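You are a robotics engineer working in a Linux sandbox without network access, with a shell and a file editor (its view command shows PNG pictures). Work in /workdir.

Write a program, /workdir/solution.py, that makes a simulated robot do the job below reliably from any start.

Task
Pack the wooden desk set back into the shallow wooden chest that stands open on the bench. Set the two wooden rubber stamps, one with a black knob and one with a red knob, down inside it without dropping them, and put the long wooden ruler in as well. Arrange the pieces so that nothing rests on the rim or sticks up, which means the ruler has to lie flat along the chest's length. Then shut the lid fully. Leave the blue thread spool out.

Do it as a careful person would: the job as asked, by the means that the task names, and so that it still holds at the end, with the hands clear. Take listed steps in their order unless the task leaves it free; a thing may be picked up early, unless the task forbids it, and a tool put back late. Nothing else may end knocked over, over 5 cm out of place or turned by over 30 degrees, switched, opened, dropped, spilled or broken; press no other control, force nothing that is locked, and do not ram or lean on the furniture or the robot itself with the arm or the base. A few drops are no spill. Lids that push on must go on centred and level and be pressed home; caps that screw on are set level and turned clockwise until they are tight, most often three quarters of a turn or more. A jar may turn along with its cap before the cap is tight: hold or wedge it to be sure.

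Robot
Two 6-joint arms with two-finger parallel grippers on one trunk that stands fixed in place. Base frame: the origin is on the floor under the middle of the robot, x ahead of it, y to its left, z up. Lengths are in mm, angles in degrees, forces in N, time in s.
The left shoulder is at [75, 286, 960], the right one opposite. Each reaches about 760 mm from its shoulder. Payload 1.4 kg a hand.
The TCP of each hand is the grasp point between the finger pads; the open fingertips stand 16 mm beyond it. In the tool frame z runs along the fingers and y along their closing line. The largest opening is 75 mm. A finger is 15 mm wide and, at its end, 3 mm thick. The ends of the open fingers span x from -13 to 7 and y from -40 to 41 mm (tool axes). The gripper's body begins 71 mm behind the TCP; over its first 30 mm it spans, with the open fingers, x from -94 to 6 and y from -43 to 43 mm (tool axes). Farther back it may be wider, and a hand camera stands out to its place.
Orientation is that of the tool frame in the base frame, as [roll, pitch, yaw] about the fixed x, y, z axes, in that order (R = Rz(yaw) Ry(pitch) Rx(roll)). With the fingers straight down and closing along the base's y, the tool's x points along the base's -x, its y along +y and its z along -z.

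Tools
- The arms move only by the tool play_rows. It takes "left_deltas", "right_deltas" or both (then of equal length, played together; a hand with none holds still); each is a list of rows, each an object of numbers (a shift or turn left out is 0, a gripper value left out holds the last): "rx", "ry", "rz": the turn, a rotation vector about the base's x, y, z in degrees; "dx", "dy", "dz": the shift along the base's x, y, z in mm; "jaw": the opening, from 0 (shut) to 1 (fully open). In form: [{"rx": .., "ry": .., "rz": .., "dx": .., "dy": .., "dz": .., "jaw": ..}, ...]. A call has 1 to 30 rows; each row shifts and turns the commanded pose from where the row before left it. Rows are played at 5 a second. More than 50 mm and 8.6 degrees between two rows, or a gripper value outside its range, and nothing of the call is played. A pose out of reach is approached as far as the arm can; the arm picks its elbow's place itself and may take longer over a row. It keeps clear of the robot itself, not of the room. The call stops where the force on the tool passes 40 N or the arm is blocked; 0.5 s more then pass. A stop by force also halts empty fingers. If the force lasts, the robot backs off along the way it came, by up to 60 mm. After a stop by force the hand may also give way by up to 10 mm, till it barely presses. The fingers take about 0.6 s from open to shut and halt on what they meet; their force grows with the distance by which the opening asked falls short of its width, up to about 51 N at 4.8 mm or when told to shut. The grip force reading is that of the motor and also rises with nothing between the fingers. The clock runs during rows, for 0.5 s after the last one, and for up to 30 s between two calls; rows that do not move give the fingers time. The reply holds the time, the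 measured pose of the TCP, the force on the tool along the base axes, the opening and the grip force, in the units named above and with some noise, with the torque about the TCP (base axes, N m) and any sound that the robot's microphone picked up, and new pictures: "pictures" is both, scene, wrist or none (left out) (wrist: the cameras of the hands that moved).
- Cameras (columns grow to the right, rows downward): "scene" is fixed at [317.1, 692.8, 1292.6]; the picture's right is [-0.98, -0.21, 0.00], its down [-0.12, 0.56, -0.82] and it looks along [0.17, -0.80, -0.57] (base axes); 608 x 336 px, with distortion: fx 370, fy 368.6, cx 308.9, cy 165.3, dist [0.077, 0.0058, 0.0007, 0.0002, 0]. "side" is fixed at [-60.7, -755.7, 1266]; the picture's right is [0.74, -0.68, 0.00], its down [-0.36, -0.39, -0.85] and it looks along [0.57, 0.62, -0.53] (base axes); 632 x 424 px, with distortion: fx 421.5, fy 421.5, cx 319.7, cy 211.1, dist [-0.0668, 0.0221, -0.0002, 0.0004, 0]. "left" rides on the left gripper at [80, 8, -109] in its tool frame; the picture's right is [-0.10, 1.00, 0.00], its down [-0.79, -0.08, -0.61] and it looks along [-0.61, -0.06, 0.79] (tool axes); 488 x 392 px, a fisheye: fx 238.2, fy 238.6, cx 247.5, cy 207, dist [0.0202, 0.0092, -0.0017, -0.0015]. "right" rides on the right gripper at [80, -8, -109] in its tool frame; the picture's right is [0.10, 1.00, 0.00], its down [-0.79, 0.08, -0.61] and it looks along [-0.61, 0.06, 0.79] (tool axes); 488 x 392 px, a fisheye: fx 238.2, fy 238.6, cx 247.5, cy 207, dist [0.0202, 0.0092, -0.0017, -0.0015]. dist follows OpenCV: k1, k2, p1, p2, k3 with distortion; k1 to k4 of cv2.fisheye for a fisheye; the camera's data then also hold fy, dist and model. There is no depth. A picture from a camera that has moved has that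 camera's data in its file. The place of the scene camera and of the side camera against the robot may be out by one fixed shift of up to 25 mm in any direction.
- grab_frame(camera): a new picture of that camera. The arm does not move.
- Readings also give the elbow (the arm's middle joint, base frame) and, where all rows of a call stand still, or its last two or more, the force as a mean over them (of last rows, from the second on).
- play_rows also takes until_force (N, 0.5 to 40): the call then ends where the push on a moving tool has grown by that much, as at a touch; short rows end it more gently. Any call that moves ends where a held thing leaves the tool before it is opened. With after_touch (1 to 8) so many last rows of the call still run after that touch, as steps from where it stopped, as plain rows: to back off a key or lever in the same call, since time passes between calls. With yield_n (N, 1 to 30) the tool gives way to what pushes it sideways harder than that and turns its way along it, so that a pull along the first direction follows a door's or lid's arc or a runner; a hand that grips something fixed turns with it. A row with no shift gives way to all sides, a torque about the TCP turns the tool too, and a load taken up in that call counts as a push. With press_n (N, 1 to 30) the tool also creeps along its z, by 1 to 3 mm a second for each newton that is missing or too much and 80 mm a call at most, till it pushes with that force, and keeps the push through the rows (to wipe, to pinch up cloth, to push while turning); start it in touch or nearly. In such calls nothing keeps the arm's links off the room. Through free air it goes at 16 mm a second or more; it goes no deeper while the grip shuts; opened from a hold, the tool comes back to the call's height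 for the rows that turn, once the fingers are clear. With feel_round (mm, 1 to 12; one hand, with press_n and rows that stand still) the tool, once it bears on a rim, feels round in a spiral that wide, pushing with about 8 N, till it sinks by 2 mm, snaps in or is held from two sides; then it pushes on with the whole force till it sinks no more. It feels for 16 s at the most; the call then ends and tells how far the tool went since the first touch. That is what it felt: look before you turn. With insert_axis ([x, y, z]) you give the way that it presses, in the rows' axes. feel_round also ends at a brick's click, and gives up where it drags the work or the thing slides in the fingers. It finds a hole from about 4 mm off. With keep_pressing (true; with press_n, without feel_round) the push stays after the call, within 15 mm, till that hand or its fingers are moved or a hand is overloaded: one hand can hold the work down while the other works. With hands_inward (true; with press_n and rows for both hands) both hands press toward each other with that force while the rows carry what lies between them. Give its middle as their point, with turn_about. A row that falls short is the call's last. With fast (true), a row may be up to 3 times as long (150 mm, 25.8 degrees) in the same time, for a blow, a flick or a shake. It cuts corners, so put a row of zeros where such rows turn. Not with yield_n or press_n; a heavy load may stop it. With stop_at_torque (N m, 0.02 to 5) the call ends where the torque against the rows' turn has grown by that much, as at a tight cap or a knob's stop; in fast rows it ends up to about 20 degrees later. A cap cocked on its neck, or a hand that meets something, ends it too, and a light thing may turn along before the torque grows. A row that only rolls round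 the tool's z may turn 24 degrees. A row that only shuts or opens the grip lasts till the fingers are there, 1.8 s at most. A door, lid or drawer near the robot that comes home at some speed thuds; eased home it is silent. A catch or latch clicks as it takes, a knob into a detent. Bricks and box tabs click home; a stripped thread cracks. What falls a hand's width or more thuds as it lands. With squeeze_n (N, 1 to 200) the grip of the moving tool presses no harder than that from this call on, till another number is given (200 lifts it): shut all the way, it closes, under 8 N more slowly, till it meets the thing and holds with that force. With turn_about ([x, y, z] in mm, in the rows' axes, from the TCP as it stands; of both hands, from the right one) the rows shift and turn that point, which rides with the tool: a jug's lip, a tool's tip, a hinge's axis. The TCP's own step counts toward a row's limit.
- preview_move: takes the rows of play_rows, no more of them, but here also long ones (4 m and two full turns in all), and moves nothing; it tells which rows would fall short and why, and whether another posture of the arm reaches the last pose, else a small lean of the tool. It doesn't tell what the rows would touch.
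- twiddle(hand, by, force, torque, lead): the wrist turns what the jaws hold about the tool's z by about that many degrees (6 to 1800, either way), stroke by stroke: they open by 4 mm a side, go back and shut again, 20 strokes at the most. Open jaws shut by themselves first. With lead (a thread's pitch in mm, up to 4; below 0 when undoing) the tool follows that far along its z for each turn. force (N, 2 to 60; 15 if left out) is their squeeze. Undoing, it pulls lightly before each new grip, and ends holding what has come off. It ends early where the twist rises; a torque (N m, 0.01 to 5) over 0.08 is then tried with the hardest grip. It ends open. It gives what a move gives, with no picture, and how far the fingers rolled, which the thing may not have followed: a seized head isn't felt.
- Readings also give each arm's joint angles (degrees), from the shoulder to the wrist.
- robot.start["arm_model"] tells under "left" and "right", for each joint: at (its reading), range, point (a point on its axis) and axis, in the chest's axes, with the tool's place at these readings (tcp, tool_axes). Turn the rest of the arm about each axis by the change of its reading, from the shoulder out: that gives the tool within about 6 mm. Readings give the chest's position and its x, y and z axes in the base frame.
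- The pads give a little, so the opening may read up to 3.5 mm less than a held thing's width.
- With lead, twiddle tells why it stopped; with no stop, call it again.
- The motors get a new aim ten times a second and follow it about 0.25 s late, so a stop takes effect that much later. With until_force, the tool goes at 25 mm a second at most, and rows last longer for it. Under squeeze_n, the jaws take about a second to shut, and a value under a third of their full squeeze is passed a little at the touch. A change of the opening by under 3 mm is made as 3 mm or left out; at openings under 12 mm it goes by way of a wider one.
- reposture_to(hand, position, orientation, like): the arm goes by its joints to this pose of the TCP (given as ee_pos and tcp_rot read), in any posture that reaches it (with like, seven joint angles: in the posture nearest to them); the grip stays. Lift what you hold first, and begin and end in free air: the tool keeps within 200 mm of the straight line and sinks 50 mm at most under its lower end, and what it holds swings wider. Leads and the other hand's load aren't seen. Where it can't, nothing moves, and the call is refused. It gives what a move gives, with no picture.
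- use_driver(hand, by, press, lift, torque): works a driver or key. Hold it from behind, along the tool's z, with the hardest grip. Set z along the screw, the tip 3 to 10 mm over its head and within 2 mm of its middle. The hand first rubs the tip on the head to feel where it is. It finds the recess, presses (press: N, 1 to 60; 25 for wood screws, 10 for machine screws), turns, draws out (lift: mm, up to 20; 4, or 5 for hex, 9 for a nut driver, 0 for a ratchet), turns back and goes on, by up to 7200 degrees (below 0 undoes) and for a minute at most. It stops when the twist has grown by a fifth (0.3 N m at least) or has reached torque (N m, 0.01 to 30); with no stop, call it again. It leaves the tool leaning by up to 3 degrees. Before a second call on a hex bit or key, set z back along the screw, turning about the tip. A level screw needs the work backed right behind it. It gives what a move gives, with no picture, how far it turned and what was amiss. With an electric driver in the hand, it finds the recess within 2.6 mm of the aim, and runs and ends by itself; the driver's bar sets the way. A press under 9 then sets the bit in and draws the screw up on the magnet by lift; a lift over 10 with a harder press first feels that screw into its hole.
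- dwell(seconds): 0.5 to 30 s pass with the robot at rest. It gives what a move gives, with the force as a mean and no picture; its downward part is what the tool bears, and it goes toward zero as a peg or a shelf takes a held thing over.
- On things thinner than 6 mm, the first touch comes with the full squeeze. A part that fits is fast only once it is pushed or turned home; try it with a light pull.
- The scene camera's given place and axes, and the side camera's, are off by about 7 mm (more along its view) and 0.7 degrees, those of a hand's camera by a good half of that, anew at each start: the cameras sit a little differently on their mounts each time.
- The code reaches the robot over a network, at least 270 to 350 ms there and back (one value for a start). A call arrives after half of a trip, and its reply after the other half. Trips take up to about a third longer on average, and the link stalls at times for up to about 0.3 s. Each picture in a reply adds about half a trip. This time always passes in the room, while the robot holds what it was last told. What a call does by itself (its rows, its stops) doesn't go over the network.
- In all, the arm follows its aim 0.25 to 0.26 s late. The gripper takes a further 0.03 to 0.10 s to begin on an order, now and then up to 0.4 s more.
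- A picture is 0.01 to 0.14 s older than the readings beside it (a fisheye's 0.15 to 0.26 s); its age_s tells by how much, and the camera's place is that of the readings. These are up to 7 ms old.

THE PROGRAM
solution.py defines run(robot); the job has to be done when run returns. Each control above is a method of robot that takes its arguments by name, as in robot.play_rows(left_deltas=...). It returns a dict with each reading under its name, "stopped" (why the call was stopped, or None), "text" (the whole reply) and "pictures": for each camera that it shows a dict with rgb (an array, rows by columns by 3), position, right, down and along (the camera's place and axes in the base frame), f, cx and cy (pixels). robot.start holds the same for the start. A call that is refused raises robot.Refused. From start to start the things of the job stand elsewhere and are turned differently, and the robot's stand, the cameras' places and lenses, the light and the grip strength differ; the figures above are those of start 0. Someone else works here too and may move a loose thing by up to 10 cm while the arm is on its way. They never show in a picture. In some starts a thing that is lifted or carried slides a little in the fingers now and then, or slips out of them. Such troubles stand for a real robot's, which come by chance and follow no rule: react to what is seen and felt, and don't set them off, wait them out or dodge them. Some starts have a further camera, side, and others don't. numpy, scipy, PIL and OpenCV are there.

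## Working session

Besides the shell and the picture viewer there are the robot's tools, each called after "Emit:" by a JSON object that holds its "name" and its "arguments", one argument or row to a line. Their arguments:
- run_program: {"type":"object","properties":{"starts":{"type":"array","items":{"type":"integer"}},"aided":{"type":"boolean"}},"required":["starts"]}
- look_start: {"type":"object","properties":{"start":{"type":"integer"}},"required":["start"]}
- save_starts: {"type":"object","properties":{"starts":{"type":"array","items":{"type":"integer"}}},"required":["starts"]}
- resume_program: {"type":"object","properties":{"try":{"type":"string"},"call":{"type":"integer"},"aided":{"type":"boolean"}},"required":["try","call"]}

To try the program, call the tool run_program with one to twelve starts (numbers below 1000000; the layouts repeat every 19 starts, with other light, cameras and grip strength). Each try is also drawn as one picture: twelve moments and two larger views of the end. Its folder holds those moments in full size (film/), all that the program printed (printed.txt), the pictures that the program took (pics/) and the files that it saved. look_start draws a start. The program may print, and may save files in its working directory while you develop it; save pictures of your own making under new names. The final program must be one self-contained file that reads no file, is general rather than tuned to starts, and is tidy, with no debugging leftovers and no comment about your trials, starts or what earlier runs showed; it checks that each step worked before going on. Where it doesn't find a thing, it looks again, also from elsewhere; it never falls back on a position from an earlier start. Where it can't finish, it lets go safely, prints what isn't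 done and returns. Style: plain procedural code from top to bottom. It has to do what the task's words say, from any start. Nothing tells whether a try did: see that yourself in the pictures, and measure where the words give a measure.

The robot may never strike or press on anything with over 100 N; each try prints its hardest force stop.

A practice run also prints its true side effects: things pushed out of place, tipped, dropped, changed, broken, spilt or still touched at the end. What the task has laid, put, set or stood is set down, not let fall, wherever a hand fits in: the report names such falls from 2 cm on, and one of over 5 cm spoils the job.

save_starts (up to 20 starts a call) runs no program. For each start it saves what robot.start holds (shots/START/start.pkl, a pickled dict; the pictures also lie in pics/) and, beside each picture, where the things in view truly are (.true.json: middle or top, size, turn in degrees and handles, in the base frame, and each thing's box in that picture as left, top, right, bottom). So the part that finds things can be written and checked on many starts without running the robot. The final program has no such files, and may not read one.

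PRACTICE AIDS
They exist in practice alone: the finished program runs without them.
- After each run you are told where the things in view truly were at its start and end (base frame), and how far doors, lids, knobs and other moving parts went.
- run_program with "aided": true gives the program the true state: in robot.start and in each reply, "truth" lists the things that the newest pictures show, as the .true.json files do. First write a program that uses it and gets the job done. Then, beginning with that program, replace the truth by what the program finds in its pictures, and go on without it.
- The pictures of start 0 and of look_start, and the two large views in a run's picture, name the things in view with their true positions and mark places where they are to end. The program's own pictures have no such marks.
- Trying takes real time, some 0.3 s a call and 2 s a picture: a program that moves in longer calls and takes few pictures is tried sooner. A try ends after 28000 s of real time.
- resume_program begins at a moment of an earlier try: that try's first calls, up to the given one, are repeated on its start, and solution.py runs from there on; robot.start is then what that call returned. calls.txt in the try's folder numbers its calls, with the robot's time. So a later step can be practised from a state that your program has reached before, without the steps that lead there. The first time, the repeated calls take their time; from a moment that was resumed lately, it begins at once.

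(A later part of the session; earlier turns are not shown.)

```bash
cd /workdir && ls && cat build.sh && wc -l src/* && cat src/a_core.py
```

```text
V.pkl
V2.pkl
__pycache__
base.py
build.sh
dev
dump.py
e1.py
e2.py
e3.py
e4.py
e5.py
e6.py
ed.py
fitb.py
fitg.py
fitk.py
kin.py
lib.py
mkexp.py
mont.py
ov.py
pics
runs
search.py
search2.py
shots
show.sh
sol_dev016.py
solution.py
src
src_old_014
src_old_016
src_old_2107
start0
t1.py
t10.py
t11.py
t12.py
t13.py
t14.py
t15.py
t16.py
t17.py
t18.py
t19.py
t2.py
t20.py
t21.py
t22.py
t23.py
t24.py
t25.py
t26.py
t27.py
t28.py
t29.py
t3.py
t30.py
t31.py
t32.py
t33.py
t4.py
t40.py
t41.py
t42.py
t43.py
t44.py
t45.py
t46.py
t47.py
t48.py
t49.py
t5.py
t50.py
t51.py
t52.py
t53.py
t54.py
t55.py
t6.py
t7.py
t8.py
t9.py
trk.py
trk2.py
v
vis.py
x1.py
#!/bin/bash
# build.sh final | dev | stub
cd /workdir
cat src/[a-z]_*.py > solution.py
[ "$1" = final ] && exit
[ "$1" = stub ] && cat dev/stubs.py >> solution.py
echo "_TRACE=[n for n in 'plan_stamp pick_stamp carry lower plan_ruler hover_over_ruler drag_ruler pinch_ruler straddle_lid lower_lid find_stamp find_ruler plan_fork press_lid find_chest find_fingertips $2'.split() if n in globals()]" >> solution.py
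cat dev/log.py >> solution.py
  361 src/a_core.py
   77 src/b_find.py
  125 src/c_move.py
  197 src/d_things.py
  444 src/e_job.py
 1204 total
"""Pack two rubber stamps and a ruler into the open chest, then shut its lid.

Places are given in the chest's frame: the origin lies on the bench under the
middle of the chest, x points to the hinge, y along the chest's length, z up.
The arms' readings are some degrees off, so every picture of a hand camera is
matched to the chest's edges and corrects a model of that arm.
"""
import itertools

import cv2
import numpy as np
from scipy.spatial.transform import Rotation

X, Y, Z = np.eye(3)

# The chest: half its outer depth and length, and the heights of rim and floor.
HALF_X, HALF_Y, WALL, RIM, FLOOR = 134.3, 235.6, 12.4, 87.0, 13.5
HINGE = np.array([137.0, 0.0, 89.0])
LID_MIDDLE, LID_HALF = np.array([-136.8, 0.0, 10.9]), np.array([135.5, 237.0, 10.0])
LID_OPEN = 92.0

# The arm's links, an easy stretch from shoulder to wrist, and how far beyond that the arm can go.
UPPER_ARM, FOREARM, WRIST_LINK, STRETCH, OVERSTRETCH = 264.0, 252.3, 74.0, 503.0, 12.0
WRIST_IN_TOOL = np.array([-43.9, 0.0, -166.5])
FULL_GAP, TIP = 75.0, 16.0

# A motor's housing stands out from the wrist, away from the shoulder, however the tool is rolled.
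MOTOR_OFFSET, MOTOR_RADIUS = 60.0, 38.0

# The front edge of the plate that carries the arms, in the robot's base frame.
TABLE_EDGE, TABLE_HEIGHT = 140.0, 880.0

# The model of an arm's errors: six joint offsets, the chest's place, and the
# shift and turn of the camera on its mount. These are their spreads.
ERROR_SPREAD = np.array([4, .5, .5, 3, 3, 3, 40, 40, 40, 3.5, 3.5, 3.5, .4, .4, .4])
VIEW_SPREAD = np.array([1.2, 1.2, 1.2, .2, .2, .2])

# Widths in pixels of the searches for the chest's edges, and the shares of edges that make a match.
SEARCHES = ((8, 5, 3, 2, 1.5, 1), (4, 3, 2, 1.5, 1), (2, 1.5, 1))
FAIR_MATCH, GOOD_MATCH = 0.5, 0.62

# A stamp, the ruler, the spool, and the height at which a hand and its load clear them and the rim.
KNOB_HEIGHT, KNOB_RADIUS, STAMP_HEIGHT = 60.0, 13.7, 75.0
KNOB_SHAPE = ((20, 8.0), (38, 6.5), (59.5, 14.0), (71.5, 11.0), (74.5, 5.0))
RULER_LENGTH, RULER_WIDTH, SPOOL_HEIGHT = 312.0, 34.0, 44.0
CLEAR_HEIGHT = 175.0
COLOURS = ("black", "red")

# How far from a camera the things can be told apart, from how low it sees a ruler, and where the hands look.
SIGHT, LOWEST_VIEW = 420.0, 75.0
CHEST_LOOKOUTS = (("right", 12, -100), ("left", 12, 60), ("left", -60, -40), ("right", -70, -130), ("left", -70, 130))
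BENCH_LOOKOUTS = (("right", -60, -400), ("right", 20, -500), ("right", 20, -330), ("right", -130, -450),
                  ("left", -20, 380))

# Openings for taking a stamp and the ruler, and how far the soft arm is sent into the bench.
STAMP_GAP, RULER_GAP, PRESS = 56.0, 54.0, 12.0

# The stamps end along the hinge side, the ruler along the front with room at its end.
# On a relay spot one hand leaves a stamp for the other.
STAMP_SPOTS = ((55, -160), (55, -70), (55, 70), (55, 160))
RELAY_SPOTS = ((-60, -160), (-60, -135), (-45, -110), (-45, -70))
END_ROOM = 12.0

# Leans of the fingers on a knob, and holds on the ruler as distance from its middle and lean.
STAMP_LEANS = (20, 28, 35, 42)
RULER_HOLDS = ((40, 5), (60, 10), (80, 15), (100, 20), (100, 25), (100, 30))

# Beside the chest: half the seat's depth, the backrest, the end of the free bench, and where the ruler is drawn to.
BENCH_HALF, BACKREST, WORK_END, DRAG_Y = 165.0, 200.0, -675.0, -402.0

# How deep the lid's edge lies between the fingers, and with how much play.
BITE, SLACK = 22.0, 13.0


# ------------------------------------------------------------------ geometry

def turn(vector):
    return Rotation.from_rotvec(vector, degrees=True).as_matrix()


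def turn_vector(matrix):
    return Rotation.from_matrix(matrix).as_rotvec(degrees=True)


def unit(vectors):
    return vectors / (np.linalg.norm(vectors, axis=-1, keepdims=True) + 1e-12)


def pointing(yaw, lean, roll=0.0):
    """Tool axes for fingers that lean out of the vertical toward the heading yaw."""
    return turn(yaw * Z) @ turn(roll * X) @ turn(-lean * Y) @ np.diag([-1.0, 1.0, -1.0])


def chest_boxes():
    """Four walls, the floor and the open lid, each as (middle, half size, axes)."""
    level = np.eye(3)
    boxes = []
    for s in (-1, 1):
        boxes.append(([s * (HALF_X - WALL / 2), 0, RIM / 2], [WALL / 2, HALF_Y, RIM / 2], level))
        boxes.append(([0, s * (HALF_Y - WALL / 2), RIM / 2], [HALF_X, WALL / 2, RIM / 2], level))
    boxes.append(([0, 0, FLOOR / 2], [HALF_X, HALF_Y, FLOOR / 2], level))
    boxes.append((HINGE + turn(LID_OPEN * Y) @ LID_MIDDLE, LID_HALF, turn(LID_OPEN * Y)))
    return boxes


def first_hit(origin, rays, boxes):
    """How far each ray runs till it meets a box, and which box that is (-1: none)."""
    nearest, which = np.full(len(rays), 1e6), np.full(len(rays), -1)
    for i, (middle, half, axes) in enumerate(boxes):
        start, way = (origin - middle) @ axes, rays @ axes + 1e-12
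        low, high = (-np.array(half) - start) / way, (half - start) / way
        enter, leave = np.minimum(low, high).max(1), np.maximum(low, high).min(1)
        hit = (enter <= leave) & (enter > 0) & (enter < nearest)
        nearest[hit], which[hit] = enter[hit], i
    return nearest, which


# ------------------------------------------------------------------ arm model

def posture(arm, pos, rot):
    """Joint axes as (point, axis), stretch, and wrist pitch and roll for a pose as read."""
    wrist = pos + rot @ WRIST_IN_TOOL
    out = unit((wrist - arm["base"]) * [1, 1, 0])
    across = np.cross(Z, out)
    last_link = unit(rot[:, 2] - across * (across @ rot[:, 2]))
    shoulder, joint4 = arm["base"] + 20 * out, wrist - WRIST_LINK * last_link
    stretch = np.linalg.norm(joint4 - shoulder)
    cosine = (UPPER_ARM ** 2 + stretch ** 2 - FOREARM ** 2) / (2 * UPPER_ARM * stretch)
    bend = np.degrees(np.arccos(np.clip(cosine, -1, 1)))
    elbow = shoulder + UPPER_ARM * turn(-bend * across) @ unit(joint4 - shoulder)
    fore, axis5 = unit(joint4 - elbow), np.cross(across, last_link)
    pitch = np.degrees(np.arctan2(np.cross(fore, last_link) @ across, fore @ last_link)) - 13.7
    roll = np.degrees(np.arctan2(np.cross(axis5, rot[:, 0]) @ rot[:, 2], axis5 @ rot[:, 0]))
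    axes = [(arm["base"], Z), (shoulder, across), (elbow, across), (joint4, across),
            (wrist, axis5), (wrist, rot[:, 2])]
    return axes, stretch, pitch, roll


def true_pose(arm, pos, rot, errors):
    """The pose in the chest's frame for a pose as read."""
    for (point, axis), offset in zip(posture(arm, pos, rot)[0][::-1], errors[5::-1]):
        joint = turn(offset * axis)
        pos, rot = point + joint @ (pos - point), joint @ rot
    return pos + errors[6:9], rot


def read_pose(arm, pos, rot):
    """The pose as read that truly brings the tool to this pose in the chest's frame."""
    heading = turn(-arm["errors"][0] * Z)
    aim_pos = arm["base"] + heading @ (pos - arm["errors"][6:9] - arm["base"])
    aim_rot = heading @ rot
    for _ in range(4):
        got_pos, got_rot = true_pose(arm, aim_pos, aim_rot, arm["errors"])
        aim_pos, aim_rot = aim_pos + heading @ (pos - got_pos), aim_rot @ got_rot.T @ rot
    return aim_pos, aim_rot


def strain(arm, pos, rot):
    """How far a pose lies beyond what the arm does with ease; below 0 it is reachable."""
    axes, stretch, pitch, roll = posture(arm, *read_pose(arm, pos, rot))
    forearm = np.linspace(axes[2][0], axes[3][0], 12)
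    to_table = np.hypot((forearm[:, 0] - TABLE_EDGE).clip(0), (np.abs(forearm[:, 2] - TABLE_HEIGHT) - 20).clip(0))
    return max(stretch - STRETCH, 2.4 * (abs(pitch) - 83), 2.4 * (abs(roll) - 113),
               70 - to_table.min(), 95 - to_table[-1])


def tool_pose(arm):
    return true_pose(arm, arm["pos"], arm["rot"], arm["errors"])


def mounted(arm, errors):
    """The camera's place and axes in the tool frame."""
    return arm["mount"][0] + errors[9:12], turn(errors[12:15]) @ arm["mount"][1]


def camera_pose(arm, errors):
    pos, rot = true_pose(arm, arm["pos"], arm["rot"], errors)
    place, axes = mounted(arm, errors)
    return pos + rot @ place, rot @ axes


def take_readings(arm, reply):
    side = arm["side"]
    arm["pos"] = np.array(reply[side + "_ee_pos"], float)
    arm["rot"] = Rotation.from_euler("xyz", reply[side + "_tcp_rot"], degrees=True).as_matrix()
    arm["gap"] = reply[side + "_finger_gap"]


def new_arm(robot, side):
    start = robot.start
    base = np.array(start["arm_model"][side]["point"][0]) * [1, 1, 0] + start["chest position"]
    arm = {"robot": robot, "side": side, "base": base, "tips_found": False,
           "errors": np.zeros(15), "doubt": np.diag(ERROR_SPREAD ** 2)}
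    take_readings(arm, start)
    picture = start["pictures"][side]
    axes = np.array([picture["right"], picture["down"], picture["along"]]).T
    arm["mount"] = ((picture["position"] - arm["pos"]) @ arm["rot"],
                    turn(turn_vector(arm["rot"].T @ axes)))
    return arm


# ------------------------------------------------------------------ pictures

def project(picture, camera, points):
    """Pixels of points in a fisheye picture."""
    local = (points - camera[0]) @ camera[1]
    off_axis = np.hypot(local[..., 0], local[..., 1]) + 1e-9
    angle = np.arctan2(off_axis, local[..., 2])
    scale = angle * np.polyval([*picture["dist"][::-1], 1], angle ** 2) / off_axis
    return (local[..., :2] * scale[..., None] * [picture["f"], picture["fy"]]
            + [picture["cx"], picture["cy"]])


def pixel_rays(picture, camera, pixels):
    flat = (pixels - [picture["cx"], picture["cy"]]) / [picture["f"], picture["fy"]]
    angle = radius = np.linalg.norm(flat, axis=-1, keepdims=True)
    for _ in range(5):
        angle = radius / np.polyval([*picture["dist"][::-1], 1], angle ** 2)
    return np.concatenate([np.sin(angle) * unit(flat), np.cos(angle)], -1) @ camera[1].T


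def sample(image, pixels):
    """Values of an image at a two-dimensional array of pixels; 0 outside it."""
    return cv2.remap(image, pixels.astype(np.float32), None, cv2.INTER_LINEAR)


def hand_outline(gap):
    """Corner points of the two fingers and of the gripper's body, in the tool frame."""
    sections = ((TIP, -3, 4, 2.5), (0, -13, 6, 4.5), (-15, -22, 7, 10), (-45, -50, 7, 23), (-71, -80, 7, 27))
    fingers = [[(x, s * y, z) for z, back, front, thick in sections for x in (back, front)
                for y in (gap / 2, gap / 2 + thick)] for s in (-1, 1)]
    body = list(itertools.product((-94, 8), (-43, 43), (-66, -130)))
    return [np.array(part, float) for part in (*fingers, body)]


def free_pixels(arm, picture):
    """1 where the picture shows the room, 0 on the hand itself and outside the lens."""
    free = np.zeros(picture["rgb"].shape[:2], np.uint8)
    cv2.circle(free, (round(picture["cx"]), round(picture["cy"])), 258, 1, -1)
    for part in hand_outline(arm["gap"]):
        pixels = project(picture, mounted(arm, arm["errors"]), part)
        cv2.fillConvexPoly(free, cv2.convexHull(pixels.astype(np.int32)), 0)
    return cv2.erode(free, np.ones((9, 9), np.uint8), borderValue=0).astype(np.float32)


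def edge_points():
    """Points along the edges of chest and lid, with the edges' directions."""
    outer = ([0, 0, RIM / 2], [HALF_X, HALF_Y, RIM / 2], np.eye(3))
    hollow = ([0, 0, (RIM + FLOOR) / 2], [HALF_X - WALL, HALF_Y - WALL, (RIM - FLOOR) / 2], np.eye(3))
    points, ways = [], []
    for middle, half, axes in (outer, hollow, chest_boxes()[-1]):
        for k, s, t in itertools.product(range(3), (-1, 1), (-1, 1)):
            for along in np.linspace(-1, 1, int(half[k] / 4) + 2)[1:-1]:
                points.append(middle + axes @ (np.roll([along, s, t], k) * half))
                ways.append(axes[:, k])
    points, ways = np.array(points), np.array(ways)
    off_hinge = np.linalg.norm((points - HINGE) * [1, 0, 1], axis=1) > 20
    return points[off_hinge], ways[off_hinge]


OUTSIDE, WOOD, VELVET, RIM_TOP = range(4)


def visible_edges(view, camera):
    """Edge points in sight: points, pixels, normals and the surfaces on both sides."""
    points, ways = edge_points()
    boxes = chest_boxes()
    pixels = project(view, camera, points)
    normals = unit(project(view, camera, points + ways) - pixels)[:, ::-1] * [1, -1]
    sides = []
    for s in (-0.7, 0.7):
        rays = pixel_rays(view, camera, pixels + s * normals)
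        far, box = first_hit(camera[0], rays, boxes)
        on_top = first_hit(camera[0] + 0.05 * Z, rays, boxes)[0] > far + 0.045
        sides.append(np.select([box < 0, box == 4, on_top], [OUTSIDE, VELVET, RIM_TOP], WOOD))
    hidden_by = (np.linalg.norm(points - camera[0], axis=1)
                 - first_hit(camera[0], unit(points - camera[0]), boxes)[0])
    keep = (hidden_by < 1.5) & (sides[0] != sides[1]) & (sample(view["free"], pixels[None])[0] > 0.5)
    normals *= np.sign(sides[1] - sides[0])[:, None]
    return points[keep], pixels[keep], normals[keep], np.minimum(*sides)[keep], np.maximum(*sides)[keep]


def colour_steps(view, pixels, normals, first, second, reach):
    """Places and strengths of the steps in colour that each edge point could belong to."""
    offsets = np.arange(-reach, reach + 0.1, 0.5)
    line = pixels[:, None] + offsets[:, None] * normals[:, None]
    along = normals[:, None, ::-1] * [1, -1]
    colour = sum(sample(view["colour"], line + k * along) for k in range(-2, 3)) / 5
    before, after = (colour[:, :-4] + colour[:, 1:-3]) / 2, (colour[:, 3:-1] + colour[:, 4:]) / 2
    change = (after - before) / ((before + after).mean(2, keepdims=True) / 2 + 15)
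    size = np.linalg.norm(change, axis=2)
    red, green, blue = np.log((after + 8) / (before + 8)).transpose(2, 0, 1)
    first, second = first[:, None], second[:, None]
    step = np.select(
        [(first == OUTSIDE) & (second == RIM_TOP), first == OUTSIDE, second == VELVET],
        [size * np.where(red > green, 1, 0.5), size * np.clip((red - green) / 0.05, 0, 1),
         size * np.clip((blue - red) / 0.05, 0, 1)],
        np.maximum(change.sum(2) / np.sqrt(3), 0))
    step *= sample(view["free"], line[:, 2:-2]) > 0.5
    a, b, c = step[:, :-2], step[:, 1:-1], step[:, 2:]
    peak = (b >= a) & (b > c)
    places = offsets[3:-3] + peak * 0.25 * (a - c) / np.minimum(a - 2 * b + c, -1e-9)
    return places, peak * b ** 2 / (b ** 2 + 0.15 ** 2)


def nudged(camera, change):
    return camera[0] + change[:3], turn(change[3:]) @ camera[1]


def match_chest(view, camera, doubt, widths):
    """Moves a camera pose of the given doubt till the chest's edges fit the picture.

    Returns the change, the information that the picture holds, and the share of edges found.
    """
    change, prior = np.zeros(6), np.linalg.inv(doubt)
    for width in widths:
        points, pixels, normals, first, second = visible_edges(view, nudged(camera, change))
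        if len(points) < 30:
            return change, np.zeros((6, 6)), 0.0
        places, strengths = colour_steps(view, pixels, normals, first, second, int(3 * width) + 5)
        slopes = np.stack([((project(view, nudged(camera, change + 0.01 * e), points) - pixels)
                            * normals).sum(1) / 0.01 for e in np.eye(6)], 1)
        begin = change
        for spread in width * np.array([1, 1, .85, .7, .7, .6, .6]):
            misses = places - (slopes @ (change - begin))[:, None]
            pulls = strengths * np.exp(-0.5 * (misses / spread) ** 2)
            total = pulls.sum(1) + 1e-9
            found = total / (total + 0.15)
            weighted = slopes.T * found / (8 * spread ** 2)
            information = weighted @ slopes
            change = change + np.linalg.solve(
                information + prior, weighted @ ((pulls * misses).sum(1) / total) - prior @ change)
    return change, information, found.mean()


def calibrated(arm, view, widths):
    """The arm with its error model corrected by this view, and how well the chest matched."""
    camera = camera_pose(arm, arm["errors"])
    slopes = []
    for e in np.eye(15):
        place, axes = camera_pose(arm, arm["errors"] + 0.01 * e)
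        slopes.append(np.r_[place - camera[0], turn_vector(axes @ camera[1].T)] / 0.01)
    slopes = np.array(slopes).T
    link = arm["doubt"] @ slopes.T
    doubt = slopes @ link + np.diag(VIEW_SPREAD ** 2)
    change, information, quality = match_chest(view, camera, doubt, widths)
    errors = arm["errors"] + link @ np.linalg.solve(doubt, change)
    shrink = link @ information @ np.linalg.solve(np.eye(6) + doubt @ information, link.T)
    better = {**arm, "errors": errors, "doubt": arm["doubt"] - (shrink + shrink.T) / 2}
    return better, quality


def new_view(arm, picture):
    return {**picture, "colour": picture["rgb"].astype(np.float32), "free": free_pixels(arm, picture), "quality": 0.0}


def hand_grey(arm, view):
    """The colour of the grey gripper, as a measure of the camera's colour cast."""
    body = np.array([[(6, y, z) for y in range(-30, 31, 4) for z in range(-70, -100, -4)]], float)
    grey = np.median(sample(view["colour"], project(view, mounted(arm, arm["errors"]), body))[0], 0)
    return grey / grey.mean()
```

```bash
cd /workdir && cat src/c_move.py
```

```text
# ------------------------------------------------------------------ moving

class Unfinished(Exception):
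    """A step of the job could not be done."""


def play(arm, rows, **options):
    """Plays the rows and returns the last reply; if the robot stops, the rest is left out and the arm settles."""
    for first in range(0, len(rows), 30):
        reply = arm["robot"].play_rows(**{arm["side"] + "_deltas": rows[first:first + 30]}, **options)
        take_readings(arm, reply)
        if reply["stopped"]:
            take_readings(arm, arm["robot"].play_rows(**{arm["side"] + "_deltas": [{"dx": 0.0}] * 4}))
            break
    return reply


def rows_through(arm, poses, pace):
    """Rows that lead from the pose as it now reads through poses in the chest's frame."""
    rows, pos, rot = [], arm["pos"], arm["rot"]
    for pose in poses:
        next_pos, next_rot = read_pose(arm, *pose)
        step = np.r_[next_pos - pos, turn_vector(next_rot @ rot.T)]
        count = int(max(np.linalg.norm(step[:3]) / pace, np.linalg.norm(step[3:]) / min(pace / 3, 7))) + 1
        rows += [dict(zip(("dx", "dy", "dz", "rx", "ry", "rz"), (step / count).tolist()))] * count
        pos, rot = next_pos, next_rot
    return rows


def move(arm, pos, rot, pace=35):
    """One straight move; False if the robot stopped on the way."""
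    return not play(arm, rows_through(arm, [(pos, rot)], pace))["stopped"]


def miss(arm, pos, rot):
    """How far the tool is from a pose; a degree counts as two millimetres."""
    now_pos, now_rot = tool_pose(arm)
    return max(np.linalg.norm(now_pos - pos), 2 * np.linalg.norm(turn_vector(now_rot @ rot.T)))


def go(arm, pos, rot, within=2.0, pace=35):
    """Moves through free air and makes up for the soft joints; True if the pose is reached."""
    for _ in range(6):
        if miss(arm, pos, rot) < within:
            return True
        if not move(arm, pos, rot, pace) or miss(arm, pos, rot) > 35:
            return False
    return miss(arm, pos, rot) < 3 * within


def shift(arm, way, pace=20):
    pos, rot = tool_pose(arm)
    return move(arm, pos + way, rot, pace)


def rise(arm):
    """Lifts the hand to a height at which it and its load clear everything."""
    height = tool_pose(arm)[0][2]
    return height > CLEAR_HEIGHT - 8 or shift(arm, (CLEAR_HEIGHT - height) * Z)


def travel(arm, pos, rot, within=6.0):
    """Goes up, across and down to a pose; True if it is reached."""
    over = np.r_[pos[:2], max(pos[2], CLEAR_HEIGHT)]
    return rise(arm) and go(arm, over, rot, 15) and go(arm, pos, rot, within, 20)


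def set_jaw(arm, gap, rows=2, squeeze=25):
    gaps = np.linspace(arm["gap"], gap, rows + 1)[1:].clip(0, FULL_GAP)
    play(arm, [{"jaw": g / FULL_GAP} for g in gaps.tolist()], squeeze_n=squeeze)


def park(arm):
    """Takes the hand up and back to its own side."""
    side = np.sign(arm["base"][1])
    pos, rot = true_pose(arm, arm["base"] + [220, 30 * side, 20], pointing(0, 0), arm["errors"])
    if miss(arm, pos, rot) > 40:
        rise(arm)
        go(arm, pos, rot, 20, 45)


def look(arm):
    """A picture of the hand's camera, which also corrects the arm's model."""
    reply = play(arm, [{"dx": 0.0}], pictures="wrist")
    view = new_view(arm, reply["pictures"][arm["side"]])
    if not arm["tips_found"] and arm["gap"] > FULL_GAP - 2:
        arm["tips_found"] = find_fingertips(arm, view)
    better, view["quality"] = max((calibrated(arm, view, widths) for widths in SEARCHES),
                                  key=lambda result: result[1])
    if view["quality"] > FAIR_MATCH:
        arm.update(better)
    view["camera"] = camera_pose(arm, arm["errors"])
    return view


def hand_points(gap):
    """Points all over the fingers, the gripper's body, the wrist and the camera, in the tool frame."""
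    wrist = list(itertools.product((-90, 2), (-42, 42), (-130, -240)))
    camera = list(itertools.product((68, 106), (-27, 27), (-102, -138)))
    shares = np.linspace(0, 1, 9)[:, None, None, None]
    points = np.concatenate([(shares * part[:, None] + (1 - shares) * part).reshape(-1, 3)
                             for part in map(np.array, (*hand_outline(gap), wrist, camera))])
    return points[np.unique(np.rint(points / 5), axis=0, return_index=True)[1]]


def clearance(points, boxes):
    return min(np.linalg.norm(np.maximum(np.abs((points - middle) @ axes) - half, 0), axis=1).min()
               for middle, half, axes in boxes)


def heading_to(arm, pos):
    way = pos - arm["base"] - arm["errors"][6:9]
    return np.degrees(np.arctan2(way[1], way[0]))


def risk(arm, pos, rot, hand, boxes, allowance=0.0):
    """Grows as the hand's room or the arm's reach to spare at a pose runs out; infinite without either."""
    wrist = pos + rot @ WRIST_IN_TOOL
    motor = wrist + MOTOR_OFFSET * unit(np.cross(rot[:, 2], turn(heading_to(arm, wrist) * Z) @ Y))
    room = OVERSTRETCH - strain(arm, pos, rot) - allowance
    if room > 1:
        room = min(room, clearance(pos + hand @ rot.T, boxes), clearance(motor[None], boxes) - MOTOR_RADIUS, 25)
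    return 100 / room if room > 1 else np.inf
```

```bash
cd /workdir && cat src/e_job.py
```

```text
# ------------------------------------------------------------------ looking about

def obstacles(things, without=None):
    """The chest's walls and lid, the bounds of the free bench and the upright things, as boxes."""
    boxes = chest_boxes()
    boxes[4] = ([0, WORK_END - 100, 0], [400, 100, 250], np.eye(3))
    boxes.append(([BACKREST + 50, 0, 0], [50, 1000, 450], np.eye(3)))
    for name in (*COLOURS, "spool"):
        if name != without and things[name] is not None:
            boxes.append((things[name], [17, 17, SPOOL_HEIGHT if name == "spool" else STAMP_HEIGHT], np.eye(3)))
    return boxes


def take_turn(arms, arm):
    """Clears the work area for this arm."""
    for other in arms.values():
        if other is not arm:
            park(other)


def look_at(arms, arm, x, y, height=210, swing=0, lean=5):
    """A view of a place from well above, or from as near to that as the arm gets."""
    take_turn(arms, arm)
    heading = heading_to(arm, np.array([x, y, 0.0]))
    for back in range(0, 400, 20):
        pos = np.array([x, y, height]) - back * turn(heading * Z) @ X
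        rot = pointing(heading + swing, max(lean, min(back / 2, 20)))
        if strain(arm, pos, rot) < 0:
            break
    travel(arm, pos, rot, 15)
    view = look(arm)
    if view["quality"] < GOOD_MATCH and abs(y) < HALF_Y:
        find_chest(arm, view)
    return view


def seek_chest(arms, arm):
    """Looks ahead from one place after another till the chest is recognised."""
    take_turn(arms, arm)
    rise(arm)
    for ahead, inward, lean in ((220, 150, 5), (260, 230, 15), (260, 30, 15), (300, 130, 25)):
        pos = arm["base"] + [ahead, -inward * np.sign(arm["base"][1]), 20]
        go(arm, *true_pose(arm, pos, pointing(0, lean), arm["errors"]), 20)
        view = look(arm)
        find_chest(arm, view)
        if view["quality"] > FAIR_MATCH:
            return
    raise Unfinished("the open chest is nowhere to be seen")


def get_bearings(arms, arm):
    """Learns the arm's errors from views of the whole chest, with the wrist turned between them."""
    side = np.sign(arm["base"][1])
    poses = ((-60, 120, 330, 0, 5), (-60, 200, 250, -50, 15), (-50, 150, 220, 0, 25))
    for _ in range(3):
        views = [look_at(arms, arm, x, y * side, height, swing * side, lean) for x, y, height, swing, lean in poses]
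        if min(view["quality"] for view in views[1:]) > FAIR_MATCH:
            return
        seek_chest(arms, arm)
    raise Unfinished("the chest is not seen clearly enough")


def note(arm, view, things, names):
    """Updates the places of these things and of the spool from a view; returns those not seen."""
    spool, unseen = find_spool(arm, view), []
    if spool is not None:
        things["spool"] = spool
    for name in names:
        seen = find_ruler(arm, view, things[name]) if name == "ruler" else find_stamp(arm, view, name, things[name])
        if seen is None:
            unseen.append(name)
        else:
            things[name] = seen
    return unseen


def survey(arms, things, names, lookouts):
    """Looks from one place after another till these things are seen; the rest count as lost."""
    for side, x, y in lookouts:
        if names:
            names = note(arms[side], look_at(arms, arms[side], x, y), things, names)
    things.update(dict.fromkeys(names))


def locate(arms, things, name):
    """Searches the bench and the chest for a thing whose place is not known."""
    if things[name] is None:
        survey(arms, things, [name], BENCH_LOOKOUTS[:1] + CHEST_LOOKOUTS + BENCH_LOOKOUTS[1:])
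    if things[name] is None:
        raise Unfinished(f"the {name}{' stamp' * (name in COLOURS)} is nowhere to be seen")


def look_back(arm, things, name):
    """Lifts the hand and sees where the thing now is."""
    rise(arm)
    if note(arm, look(arm), things, [name]):
        things[name] = None


def still_there(arm, things, name):
    """Looks again from close by; True if the thing is about where it was thought to be."""
    before = things[name]
    return not note(arm, look(arm), things, [name]) and np.linalg.norm(things[name] - before) < 25


# ------------------------------------------------------------------ carrying

def safest(plans):
    """Of plans that each begin with their risk, the rest of the safest one; None if none can be done."""
    best = min(plans, key=lambda plan: plan[0], default=(np.inf,))
    return best[1:] if best[0] < np.inf else None


def grip(arm, width, squeeze):
    """Shuts the fingers; True if they hold something of this width."""
    set_jaw(arm, 0, 1, squeeze)
    play(arm, [{"dx": 0.0}] * 2)
    return abs(arm["gap"] - width) < 3.5


def lower(arm, pos, rot):
    """Lets the load down to a pose, against the joints' friction, till it is there or stands just above."""
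    above = np.inf
    for _ in range(5):
        arrived = move(arm, pos - 2 * Z, rot, 4)
        before, above = above, tool_pose(arm)[0][2] - pos[2]
        if not arrived or above < 2.5 or before - 1.5 < above < 9:
            return


def carry(arms, arm, pos, rot, approach):
    """Brings the held thing to a pose by way of these offsets, or failing that back to where it was."""
    width = arm["gap"]
    goals = [(pos, rot, approach)] * 3 + [(*tool_pose(arm), ((0, 0, 60), (0, 0, 12)))]
    shift(arm, 40 * Z, 8)
    for pos, rot, approach in goals:
        if arm["gap"] < width - 8:
            return
        if not travel(arm, pos + approach[0], rot):
            continue
        if in_chest(pos) and look(arm)["quality"] < FAIR_MATCH:
            get_bearings(arms, arm)
        elif all(go(arm, pos + offset, rot, 4.5, 12) for offset in approach[1:]):
            break
    lower(arm, pos, rot)


# ------------------------------------------------------------------ stamps

def knob_hold(arm, place, lean, boxes):
    """The risk and tool axes of the safest hold with this lean on a stamp that stands at this place."""
    hand, pos, heading = hand_points(STAMP_GAP), place + KNOB_HEIGHT * Z, heading_to(arm, place)
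    holds = [(swing, pointing(heading + swing, lean)) for swing in range(-75, 76, 15)]
    return min(((risk(arm, pos, rot, hand, boxes) + abs(swing) / 75 + lean / 30, rot) for swing, rot in holds),
               key=lambda hold: hold[0])


def plan_stamp(arms, things, colour):
    """The safest arm, axes at the pick, spot and axes there, or None. The spot may be a relay."""
    boxes, place = obstacles(things, colour), things[colour]
    taken = [things[c] for c in COLOURS if things[c] is not None]
    plans = []
    for arm, other in itertools.permutations(arms.values()):
        picks = {lean: knob_hold(arm, place, lean, boxes) for lean in STAMP_LEANS}
        leans = [lean for lean in STAMP_LEANS if picks[lean][0] < np.inf]
        for x, y in (*STAMP_SPOTS, *RELAY_SPOTS):
            spot = np.array([x, y, FLOOR])
            if not leans or any(np.linalg.norm(spot - stamp) < 80 for stamp in taken):
                continue
            onward = 0 if stamp_packed(spot) else 2 + min(knob_hold(other, spot, k, boxes)[0] for k in STAMP_LEANS)
            for lean in leans:
                put_risk, put = knob_hold(arm, spot, lean, boxes)
                plans.append((picks[lean][0] + put_risk + onward, arm, picks[lean][1], spot, put))
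    return safest(plans)


def pick_stamp(arm, things, colour, rot):
    """Closes in on the knob, looking again at each stage, and grips it; True if it is held."""
    set_jaw(arm, STAMP_GAP)
    if not travel(arm, things[colour] + (KNOB_HEIGHT + 90) * Z, rot):
        return False
    for height in (35, 0):
        if not still_there(arm, things, colour):
            return False
        pos = things[colour] + (KNOB_HEIGHT + height) * Z
        if not go(arm, np.r_[pos[:2], tool_pose(arm)[0][2]], rot, 4, 15) or not go(arm, pos, rot, 2.5, 15):
            return False
    if still_there(arm, things, colour):
        go(arm, things[colour] + KNOB_HEIGHT * Z, rot, 4, 15)
    return grip(arm, 2 * KNOB_RADIUS, 25)


def stamp_packed(place):
    return place is not None and in_chest(place) and place[0] > STAMP_SPOTS[0][0] - 20


def pack_stamp(arms, things, colour):
    for _ in range(8):
        locate(arms, things, colour)
        if stamp_packed(things[colour]):
            return
        plan = plan_stamp(arms, things, colour)
        if plan is None:
            things.update({colour: None, "spool": None})
            continue
        arm, pick, spot, put = plan
        take_turn(arms, arm)
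        if pick_stamp(arm, things, colour, pick):
            held_at = tool_pose(arm)[0][2] - things[colour][2]
            carry(arms, arm, spot + held_at * Z, put, ((0, 0, 30), (0, 0, 12)))
            things[colour] = spot
        set_jaw(arm, STAMP_GAP, 4)
        look_back(arm, things, colour)
    raise Unfinished(f"the {colour} stamp could not be set in its place")


# ------------------------------------------------------------------ ruler

def ruler_line(ruler):
    """Points along the middle of a ruler, which is given as x, y, z and heading."""
    return ruler[:3] + np.linspace(-0.5, 0.5, 25)[:, None] * RULER_LENGTH * (turn(ruler[3] * Z) @ X)


def pinch_pose(ruler, off, lean, roll=0.0):
    """The pose that has the fingertips at the edges of a ruler, off its middle by so much."""
    rot = pointing(ruler[3], lean, -roll)
    return ruler[:3] - off * turn(ruler[3] * Z) @ X - TIP * rot[:, 2], rot


def laying(x, roll):
    """Where the ruler is let go, at this x, when the hand is rolled toward the robot by so much."""
    return np.array([x, WALL - HALF_Y + END_ROOM + RULER_LENGTH / 2,
                     FLOOR + 3 + RULER_WIDTH / 2 * np.sin(np.radians(roll)), 90])


def plan_ruler(arm, things):
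    """The safest place to take the ruler from, the hold on it, and x and roll for laying it, or None."""
    hand, narrow = hand_points(RULER_GAP), hand_points(RULER_WIDTH + 10)
    boxes, ruler = obstacles(things), things["ruler"]
    places = [(0, 0, ruler)]
    for x, heading in itertools.product(range(-70, 51, 10), (90, 82)):
        goal = np.array([x, DRAG_Y, 0, heading])
        room = clearance(ruler_line(goal), boxes[4:]) - RULER_WIDTH / 2
        if room > 1:
            places.append((2 + 30 / room + np.linalg.norm((goal - ruler) * [1, 1, 0, 6]) / 40, 6, goal))
    plans = []
    for hold in RULER_HOLDS:
        put_risk, x, roll = min((risk(arm, *pinch_pose(laying(x, roll), *hold, roll), narrow, boxes) + roll / 15 + x / 50,
                                 x, roll) for x in range(-60, -15, 4) for roll in range(0, 31, 5))
        for effort, allowance, place in places:
            pose = pinch_pose(place - [0, 0, PRESS / 2, 0], *hold)
            pick_risk = risk(arm, *pose, hand, boxes, allowance)
            plans.append((pick_risk + put_risk + effort + hold[0] / 100, place, hold, x, roll))
    return safest(plans)


def hover_over_ruler(arm, things, pose_at):
    """Closes in on the ruler till the fingertips hang just over it; False if it has moved."""
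    pos, rot = pose_at(things["ruler"])
    if not travel(arm, pos + 70 * Z, rot):
        return False
    for _ in range(3):
        if camera_pose(arm, arm["errors"])[0][2] > LOWEST_VIEW and not still_there(arm, things, "ruler"):
            return False
        pos, rot = pose_at(things["ruler"])
        if miss(arm, pos + 14 * Z, rot) < 4:
            return True
        go(arm, pos + 14 * Z, rot, 2, 15)
    return miss(arm, pos + 14 * Z, rot) < 6


def drag_ruler(arm, things, goal):
    """Draws the ruler over the bench with both fingertips on its top."""
    def pose_at(ruler):
        for lean, nearer in ((25, 0), (32, 0), (38, 0), (44, 0), (44, 7)):
            rot = pointing(ruler[3] - 90, lean)
            pos = ruler[:3] + [-nearer, 0, 3] - TIP * rot[:, 2]
            if strain(arm, pos - PRESS * Z, rot) < -5:
                break
        return pos, rot

    set_jaw(arm, FULL_GAP)
    if hover_over_ruler(arm, things, pose_at):
        pos, rot = pose_at(things["ruler"])
        way, spin = goal[:3] - things["ruler"][:3], turn((goal[3] - things["ruler"][3]) * Z)
        tip = TIP * rot[:, 2]
        poses = [(pos - PRESS * Z, rot), (pos + tip + way - spin @ tip - PRESS * Z, spin @ rot)]
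        play(arm, rows_through(arm, poses, 8))
        shift(arm, 40 * Z, 10)
        things["ruler"] = goal


def pinch_ruler(arm, things, hold):
    """Takes the ruler by its long edges; True if it is held."""
    set_jaw(arm, RULER_GAP)
    if not hover_over_ruler(arm, things, lambda ruler: pinch_pose(ruler, *hold)):
        return False
    shift(arm, -(14 + PRESS) * Z, 6)
    return grip(arm, RULER_WIDTH - 1, 40)


def ruler_packed(ruler):
    return ruler is not None and in_chest(ruler_line(ruler)[1:-1]).all() and abs(ruler[3] - 90) < 20


def pack_ruler(arms, things):
    arm = arms["right"]
    for _ in range(10):
        locate(arms, things, "ruler")
        if ruler_packed(things["ruler"]):
            return
        plan = plan_ruler(arm, things)
        if plan is None:
            things.update(ruler=None, spool=None)
            continue
        place, hold, x, roll = plan
        take_turn(arms, arm)
        if place is not things["ruler"]:
            drag_ruler(arm, things, place)
        elif pinch_ruler(arm, things, hold):
            carry(arms, arm, *pinch_pose(laying(x, roll), *hold, roll), ((0, 25, 110), (0, 25, 60), (0, 0, 14)))
            things["ruler"] = laying(x, roll)
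        set_jaw(arm, max(arm["gap"], RULER_WIDTH + 10), 3)
        look_back(arm, things, "ruler")
    raise Unfinished("the ruler could not be laid in the chest")


# ------------------------------------------------------------------ lid

def fork(rot, y, lid):
    """The place and opening at which the lid's free edge lies loosely between the fingers."""
    inward, _, outward = turn(lid * Y).T
    along = unit(rot[:, 2] * [1, 0, 1])
    side, across = np.sign(along @ outward), np.cross(along, Y)
    gap = (2 * LID_HALF[2] + SLACK + BITE * abs(along @ outward)) / (along @ inward)
    corner = HINGE + turn(lid * Y) @ (LID_MIDDLE + LID_HALF * [-1, 0, side]) + y * Y
    return corner + BITE * along - side * (gap - SLACK) / 2 * across - TIP * rot[:, 2], gap


def fork_on_rim(rot, y, gap, x):
    """The place at which the lower fingertip bears lightly on the front rim, at this x."""
    across = np.cross(unit(rot[:, 2] * [1, 0, 1]), Y)
    return np.array([x, y, RIM + 4]) + gap / 2 * across - TIP * rot[:, 2]


def plan_fork(arms):
    """The arm, tool axes and place along the lid that reach best through its whole swing."""
    plans = []
    for arm, lean, tilt, y in itertools.product(arms.values(), (37, 41, 45), (-10, -20), (70, 110, 150, 190)):
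        side = np.sign(arm["base"][1])
        rot = turn(-lean * Y) @ pointing(-90 * side, tilt)
        path = [fork(rot, y * side, lid)[0] for lid in (LID_OPEN, 60, 45, 30, 15)]
        path += [path[0] + 55 * Z, fork_on_rim(rot, y * side, 60, -HALF_X - 16)]
        plans.append((max(-8, *(strain(arm, pos, rot) for pos in path)) - lean / 2, arm, rot, y * side))
    return min(plans, key=lambda plan: plan[0])[1:]


def straddle_lid(arm, rot, y):
    """Brings the open fingers down on both sides of the lid's free edge; True if they got there."""
    set_jaw(arm, FULL_GAP)
    pos = fork(rot, y, LID_OPEN)[0] - 2 * X
    for offset in ([-60, 0, 70], [-10, 0, 70]):
        if not travel(arm, pos + offset, rot) or look(arm)["quality"] < FAIR_MATCH:
            return False
    return go(arm, pos + 35 * Z, rot, 3, 12) and go(arm, pos, rot, 4, 10)


def lower_lid(arm, rot, y):
    """Swings the lid down between the fingers, then lets it slide off the lower one."""
    for lid in (88, 82, 76, 70, 62, 54, 46, 38, 30, 22, 15, 9, 5):
        pos, gap = fork(rot, y, lid)
        if gap > arm["gap"]:
            set_jaw(arm, gap, 1)
        move(arm, pos, rot, 10)
        set_jaw(arm, gap, 1)
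    move(arm, fork_on_rim(rot, y, arm["gap"], 6 - HALF_X), rot, 2)
    shift(arm, [-42, 0, -3], 1.5)
    move(arm, np.array([15 - HALF_X, y, CLEAR_HEIGHT + 10]), turn(25 * Y) @ rot, 15)


def press_lid(arm, y):
    """Presses lightly on the lid near its free edge; returns how far above shut the fingers stop."""
    top = np.array([-90, y, HINGE[2] + LID_MIDDLE[2] + LID_HALF[2]])
    rot = min((pointing(heading_to(arm, top), lean) for lean in (5, 15, 25)), key=lambda axes: strain(arm, top, axes))
    set_jaw(arm, 20)
    travel(arm, top - TIP * rot[:, 2] + 60 * Z, rot)
    move(arm, top - TIP * rot[:, 2] - 22 * Z, rot, 6)
    pos, rot = tool_pose(arm)
    shift(arm, 70 * Z)
    return (pos + TIP * rot[:, 2] - top)[2]


def shut_lid(arms):
    for _ in range(3):
        arm, rot, y = plan_fork(arms)
        take_turn(arms, arm)
        if straddle_lid(arm, rot, y):
            lower_lid(arm, rot, y)
            height = press_lid(arm, y)
            if height > 12:
                raise Unfinished("something keeps the lid from shutting")
            if height > -8:
                return
        shift(arm, [-40, 0, 60])
        get_bearings(arms, arm)
    raise Unfinished("the lid is still open")


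# ------------------------------------------------------------------ the job

def pack(arms):
    """Puts the stamps and the ruler in, till a look into the chest shows all three in place."""
    things = dict.fromkeys((*COLOURS, "ruler", "spool"))
    survey(arms, things, [*COLOURS, "ruler"], BENCH_LOOKOUTS)
    for _ in range(3):
        for colour in COLOURS:
            pack_stamp(arms, things, colour)
        pack_ruler(arms, things)
        survey(arms, things, [*COLOURS, "ruler"], CHEST_LOOKOUTS)
        if ruler_packed(things["ruler"]) and all(stamp_packed(things[colour]) for colour in COLOURS):
            return
    raise Unfinished("the pieces do not all lie in the chest")


def run(robot):
    arms = {side: new_arm(robot, side) for side in ("left", "right")}
    try:
        for side, arm in arms.items():
            view = new_view(arm, robot.start["pictures"][side])
            arm["tips_found"] = find_fingertips(arm, view)
            find_chest(arm, view)
            if view["quality"] < FAIR_MATCH:
                seek_chest(arms, arm)
        for arm in arms.values():
            get_bearings(arms, arm)
        pack(arms)
        shut_lid(arms)
        print("Done: the stamps and the ruler are in the chest, and its lid is shut.")
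    except (Unfinished, robot.Refused) as reason:
        print(f"Not done: {reason}; the lid is not shut.")
    for arm in arms.values():
        park(arm)
```

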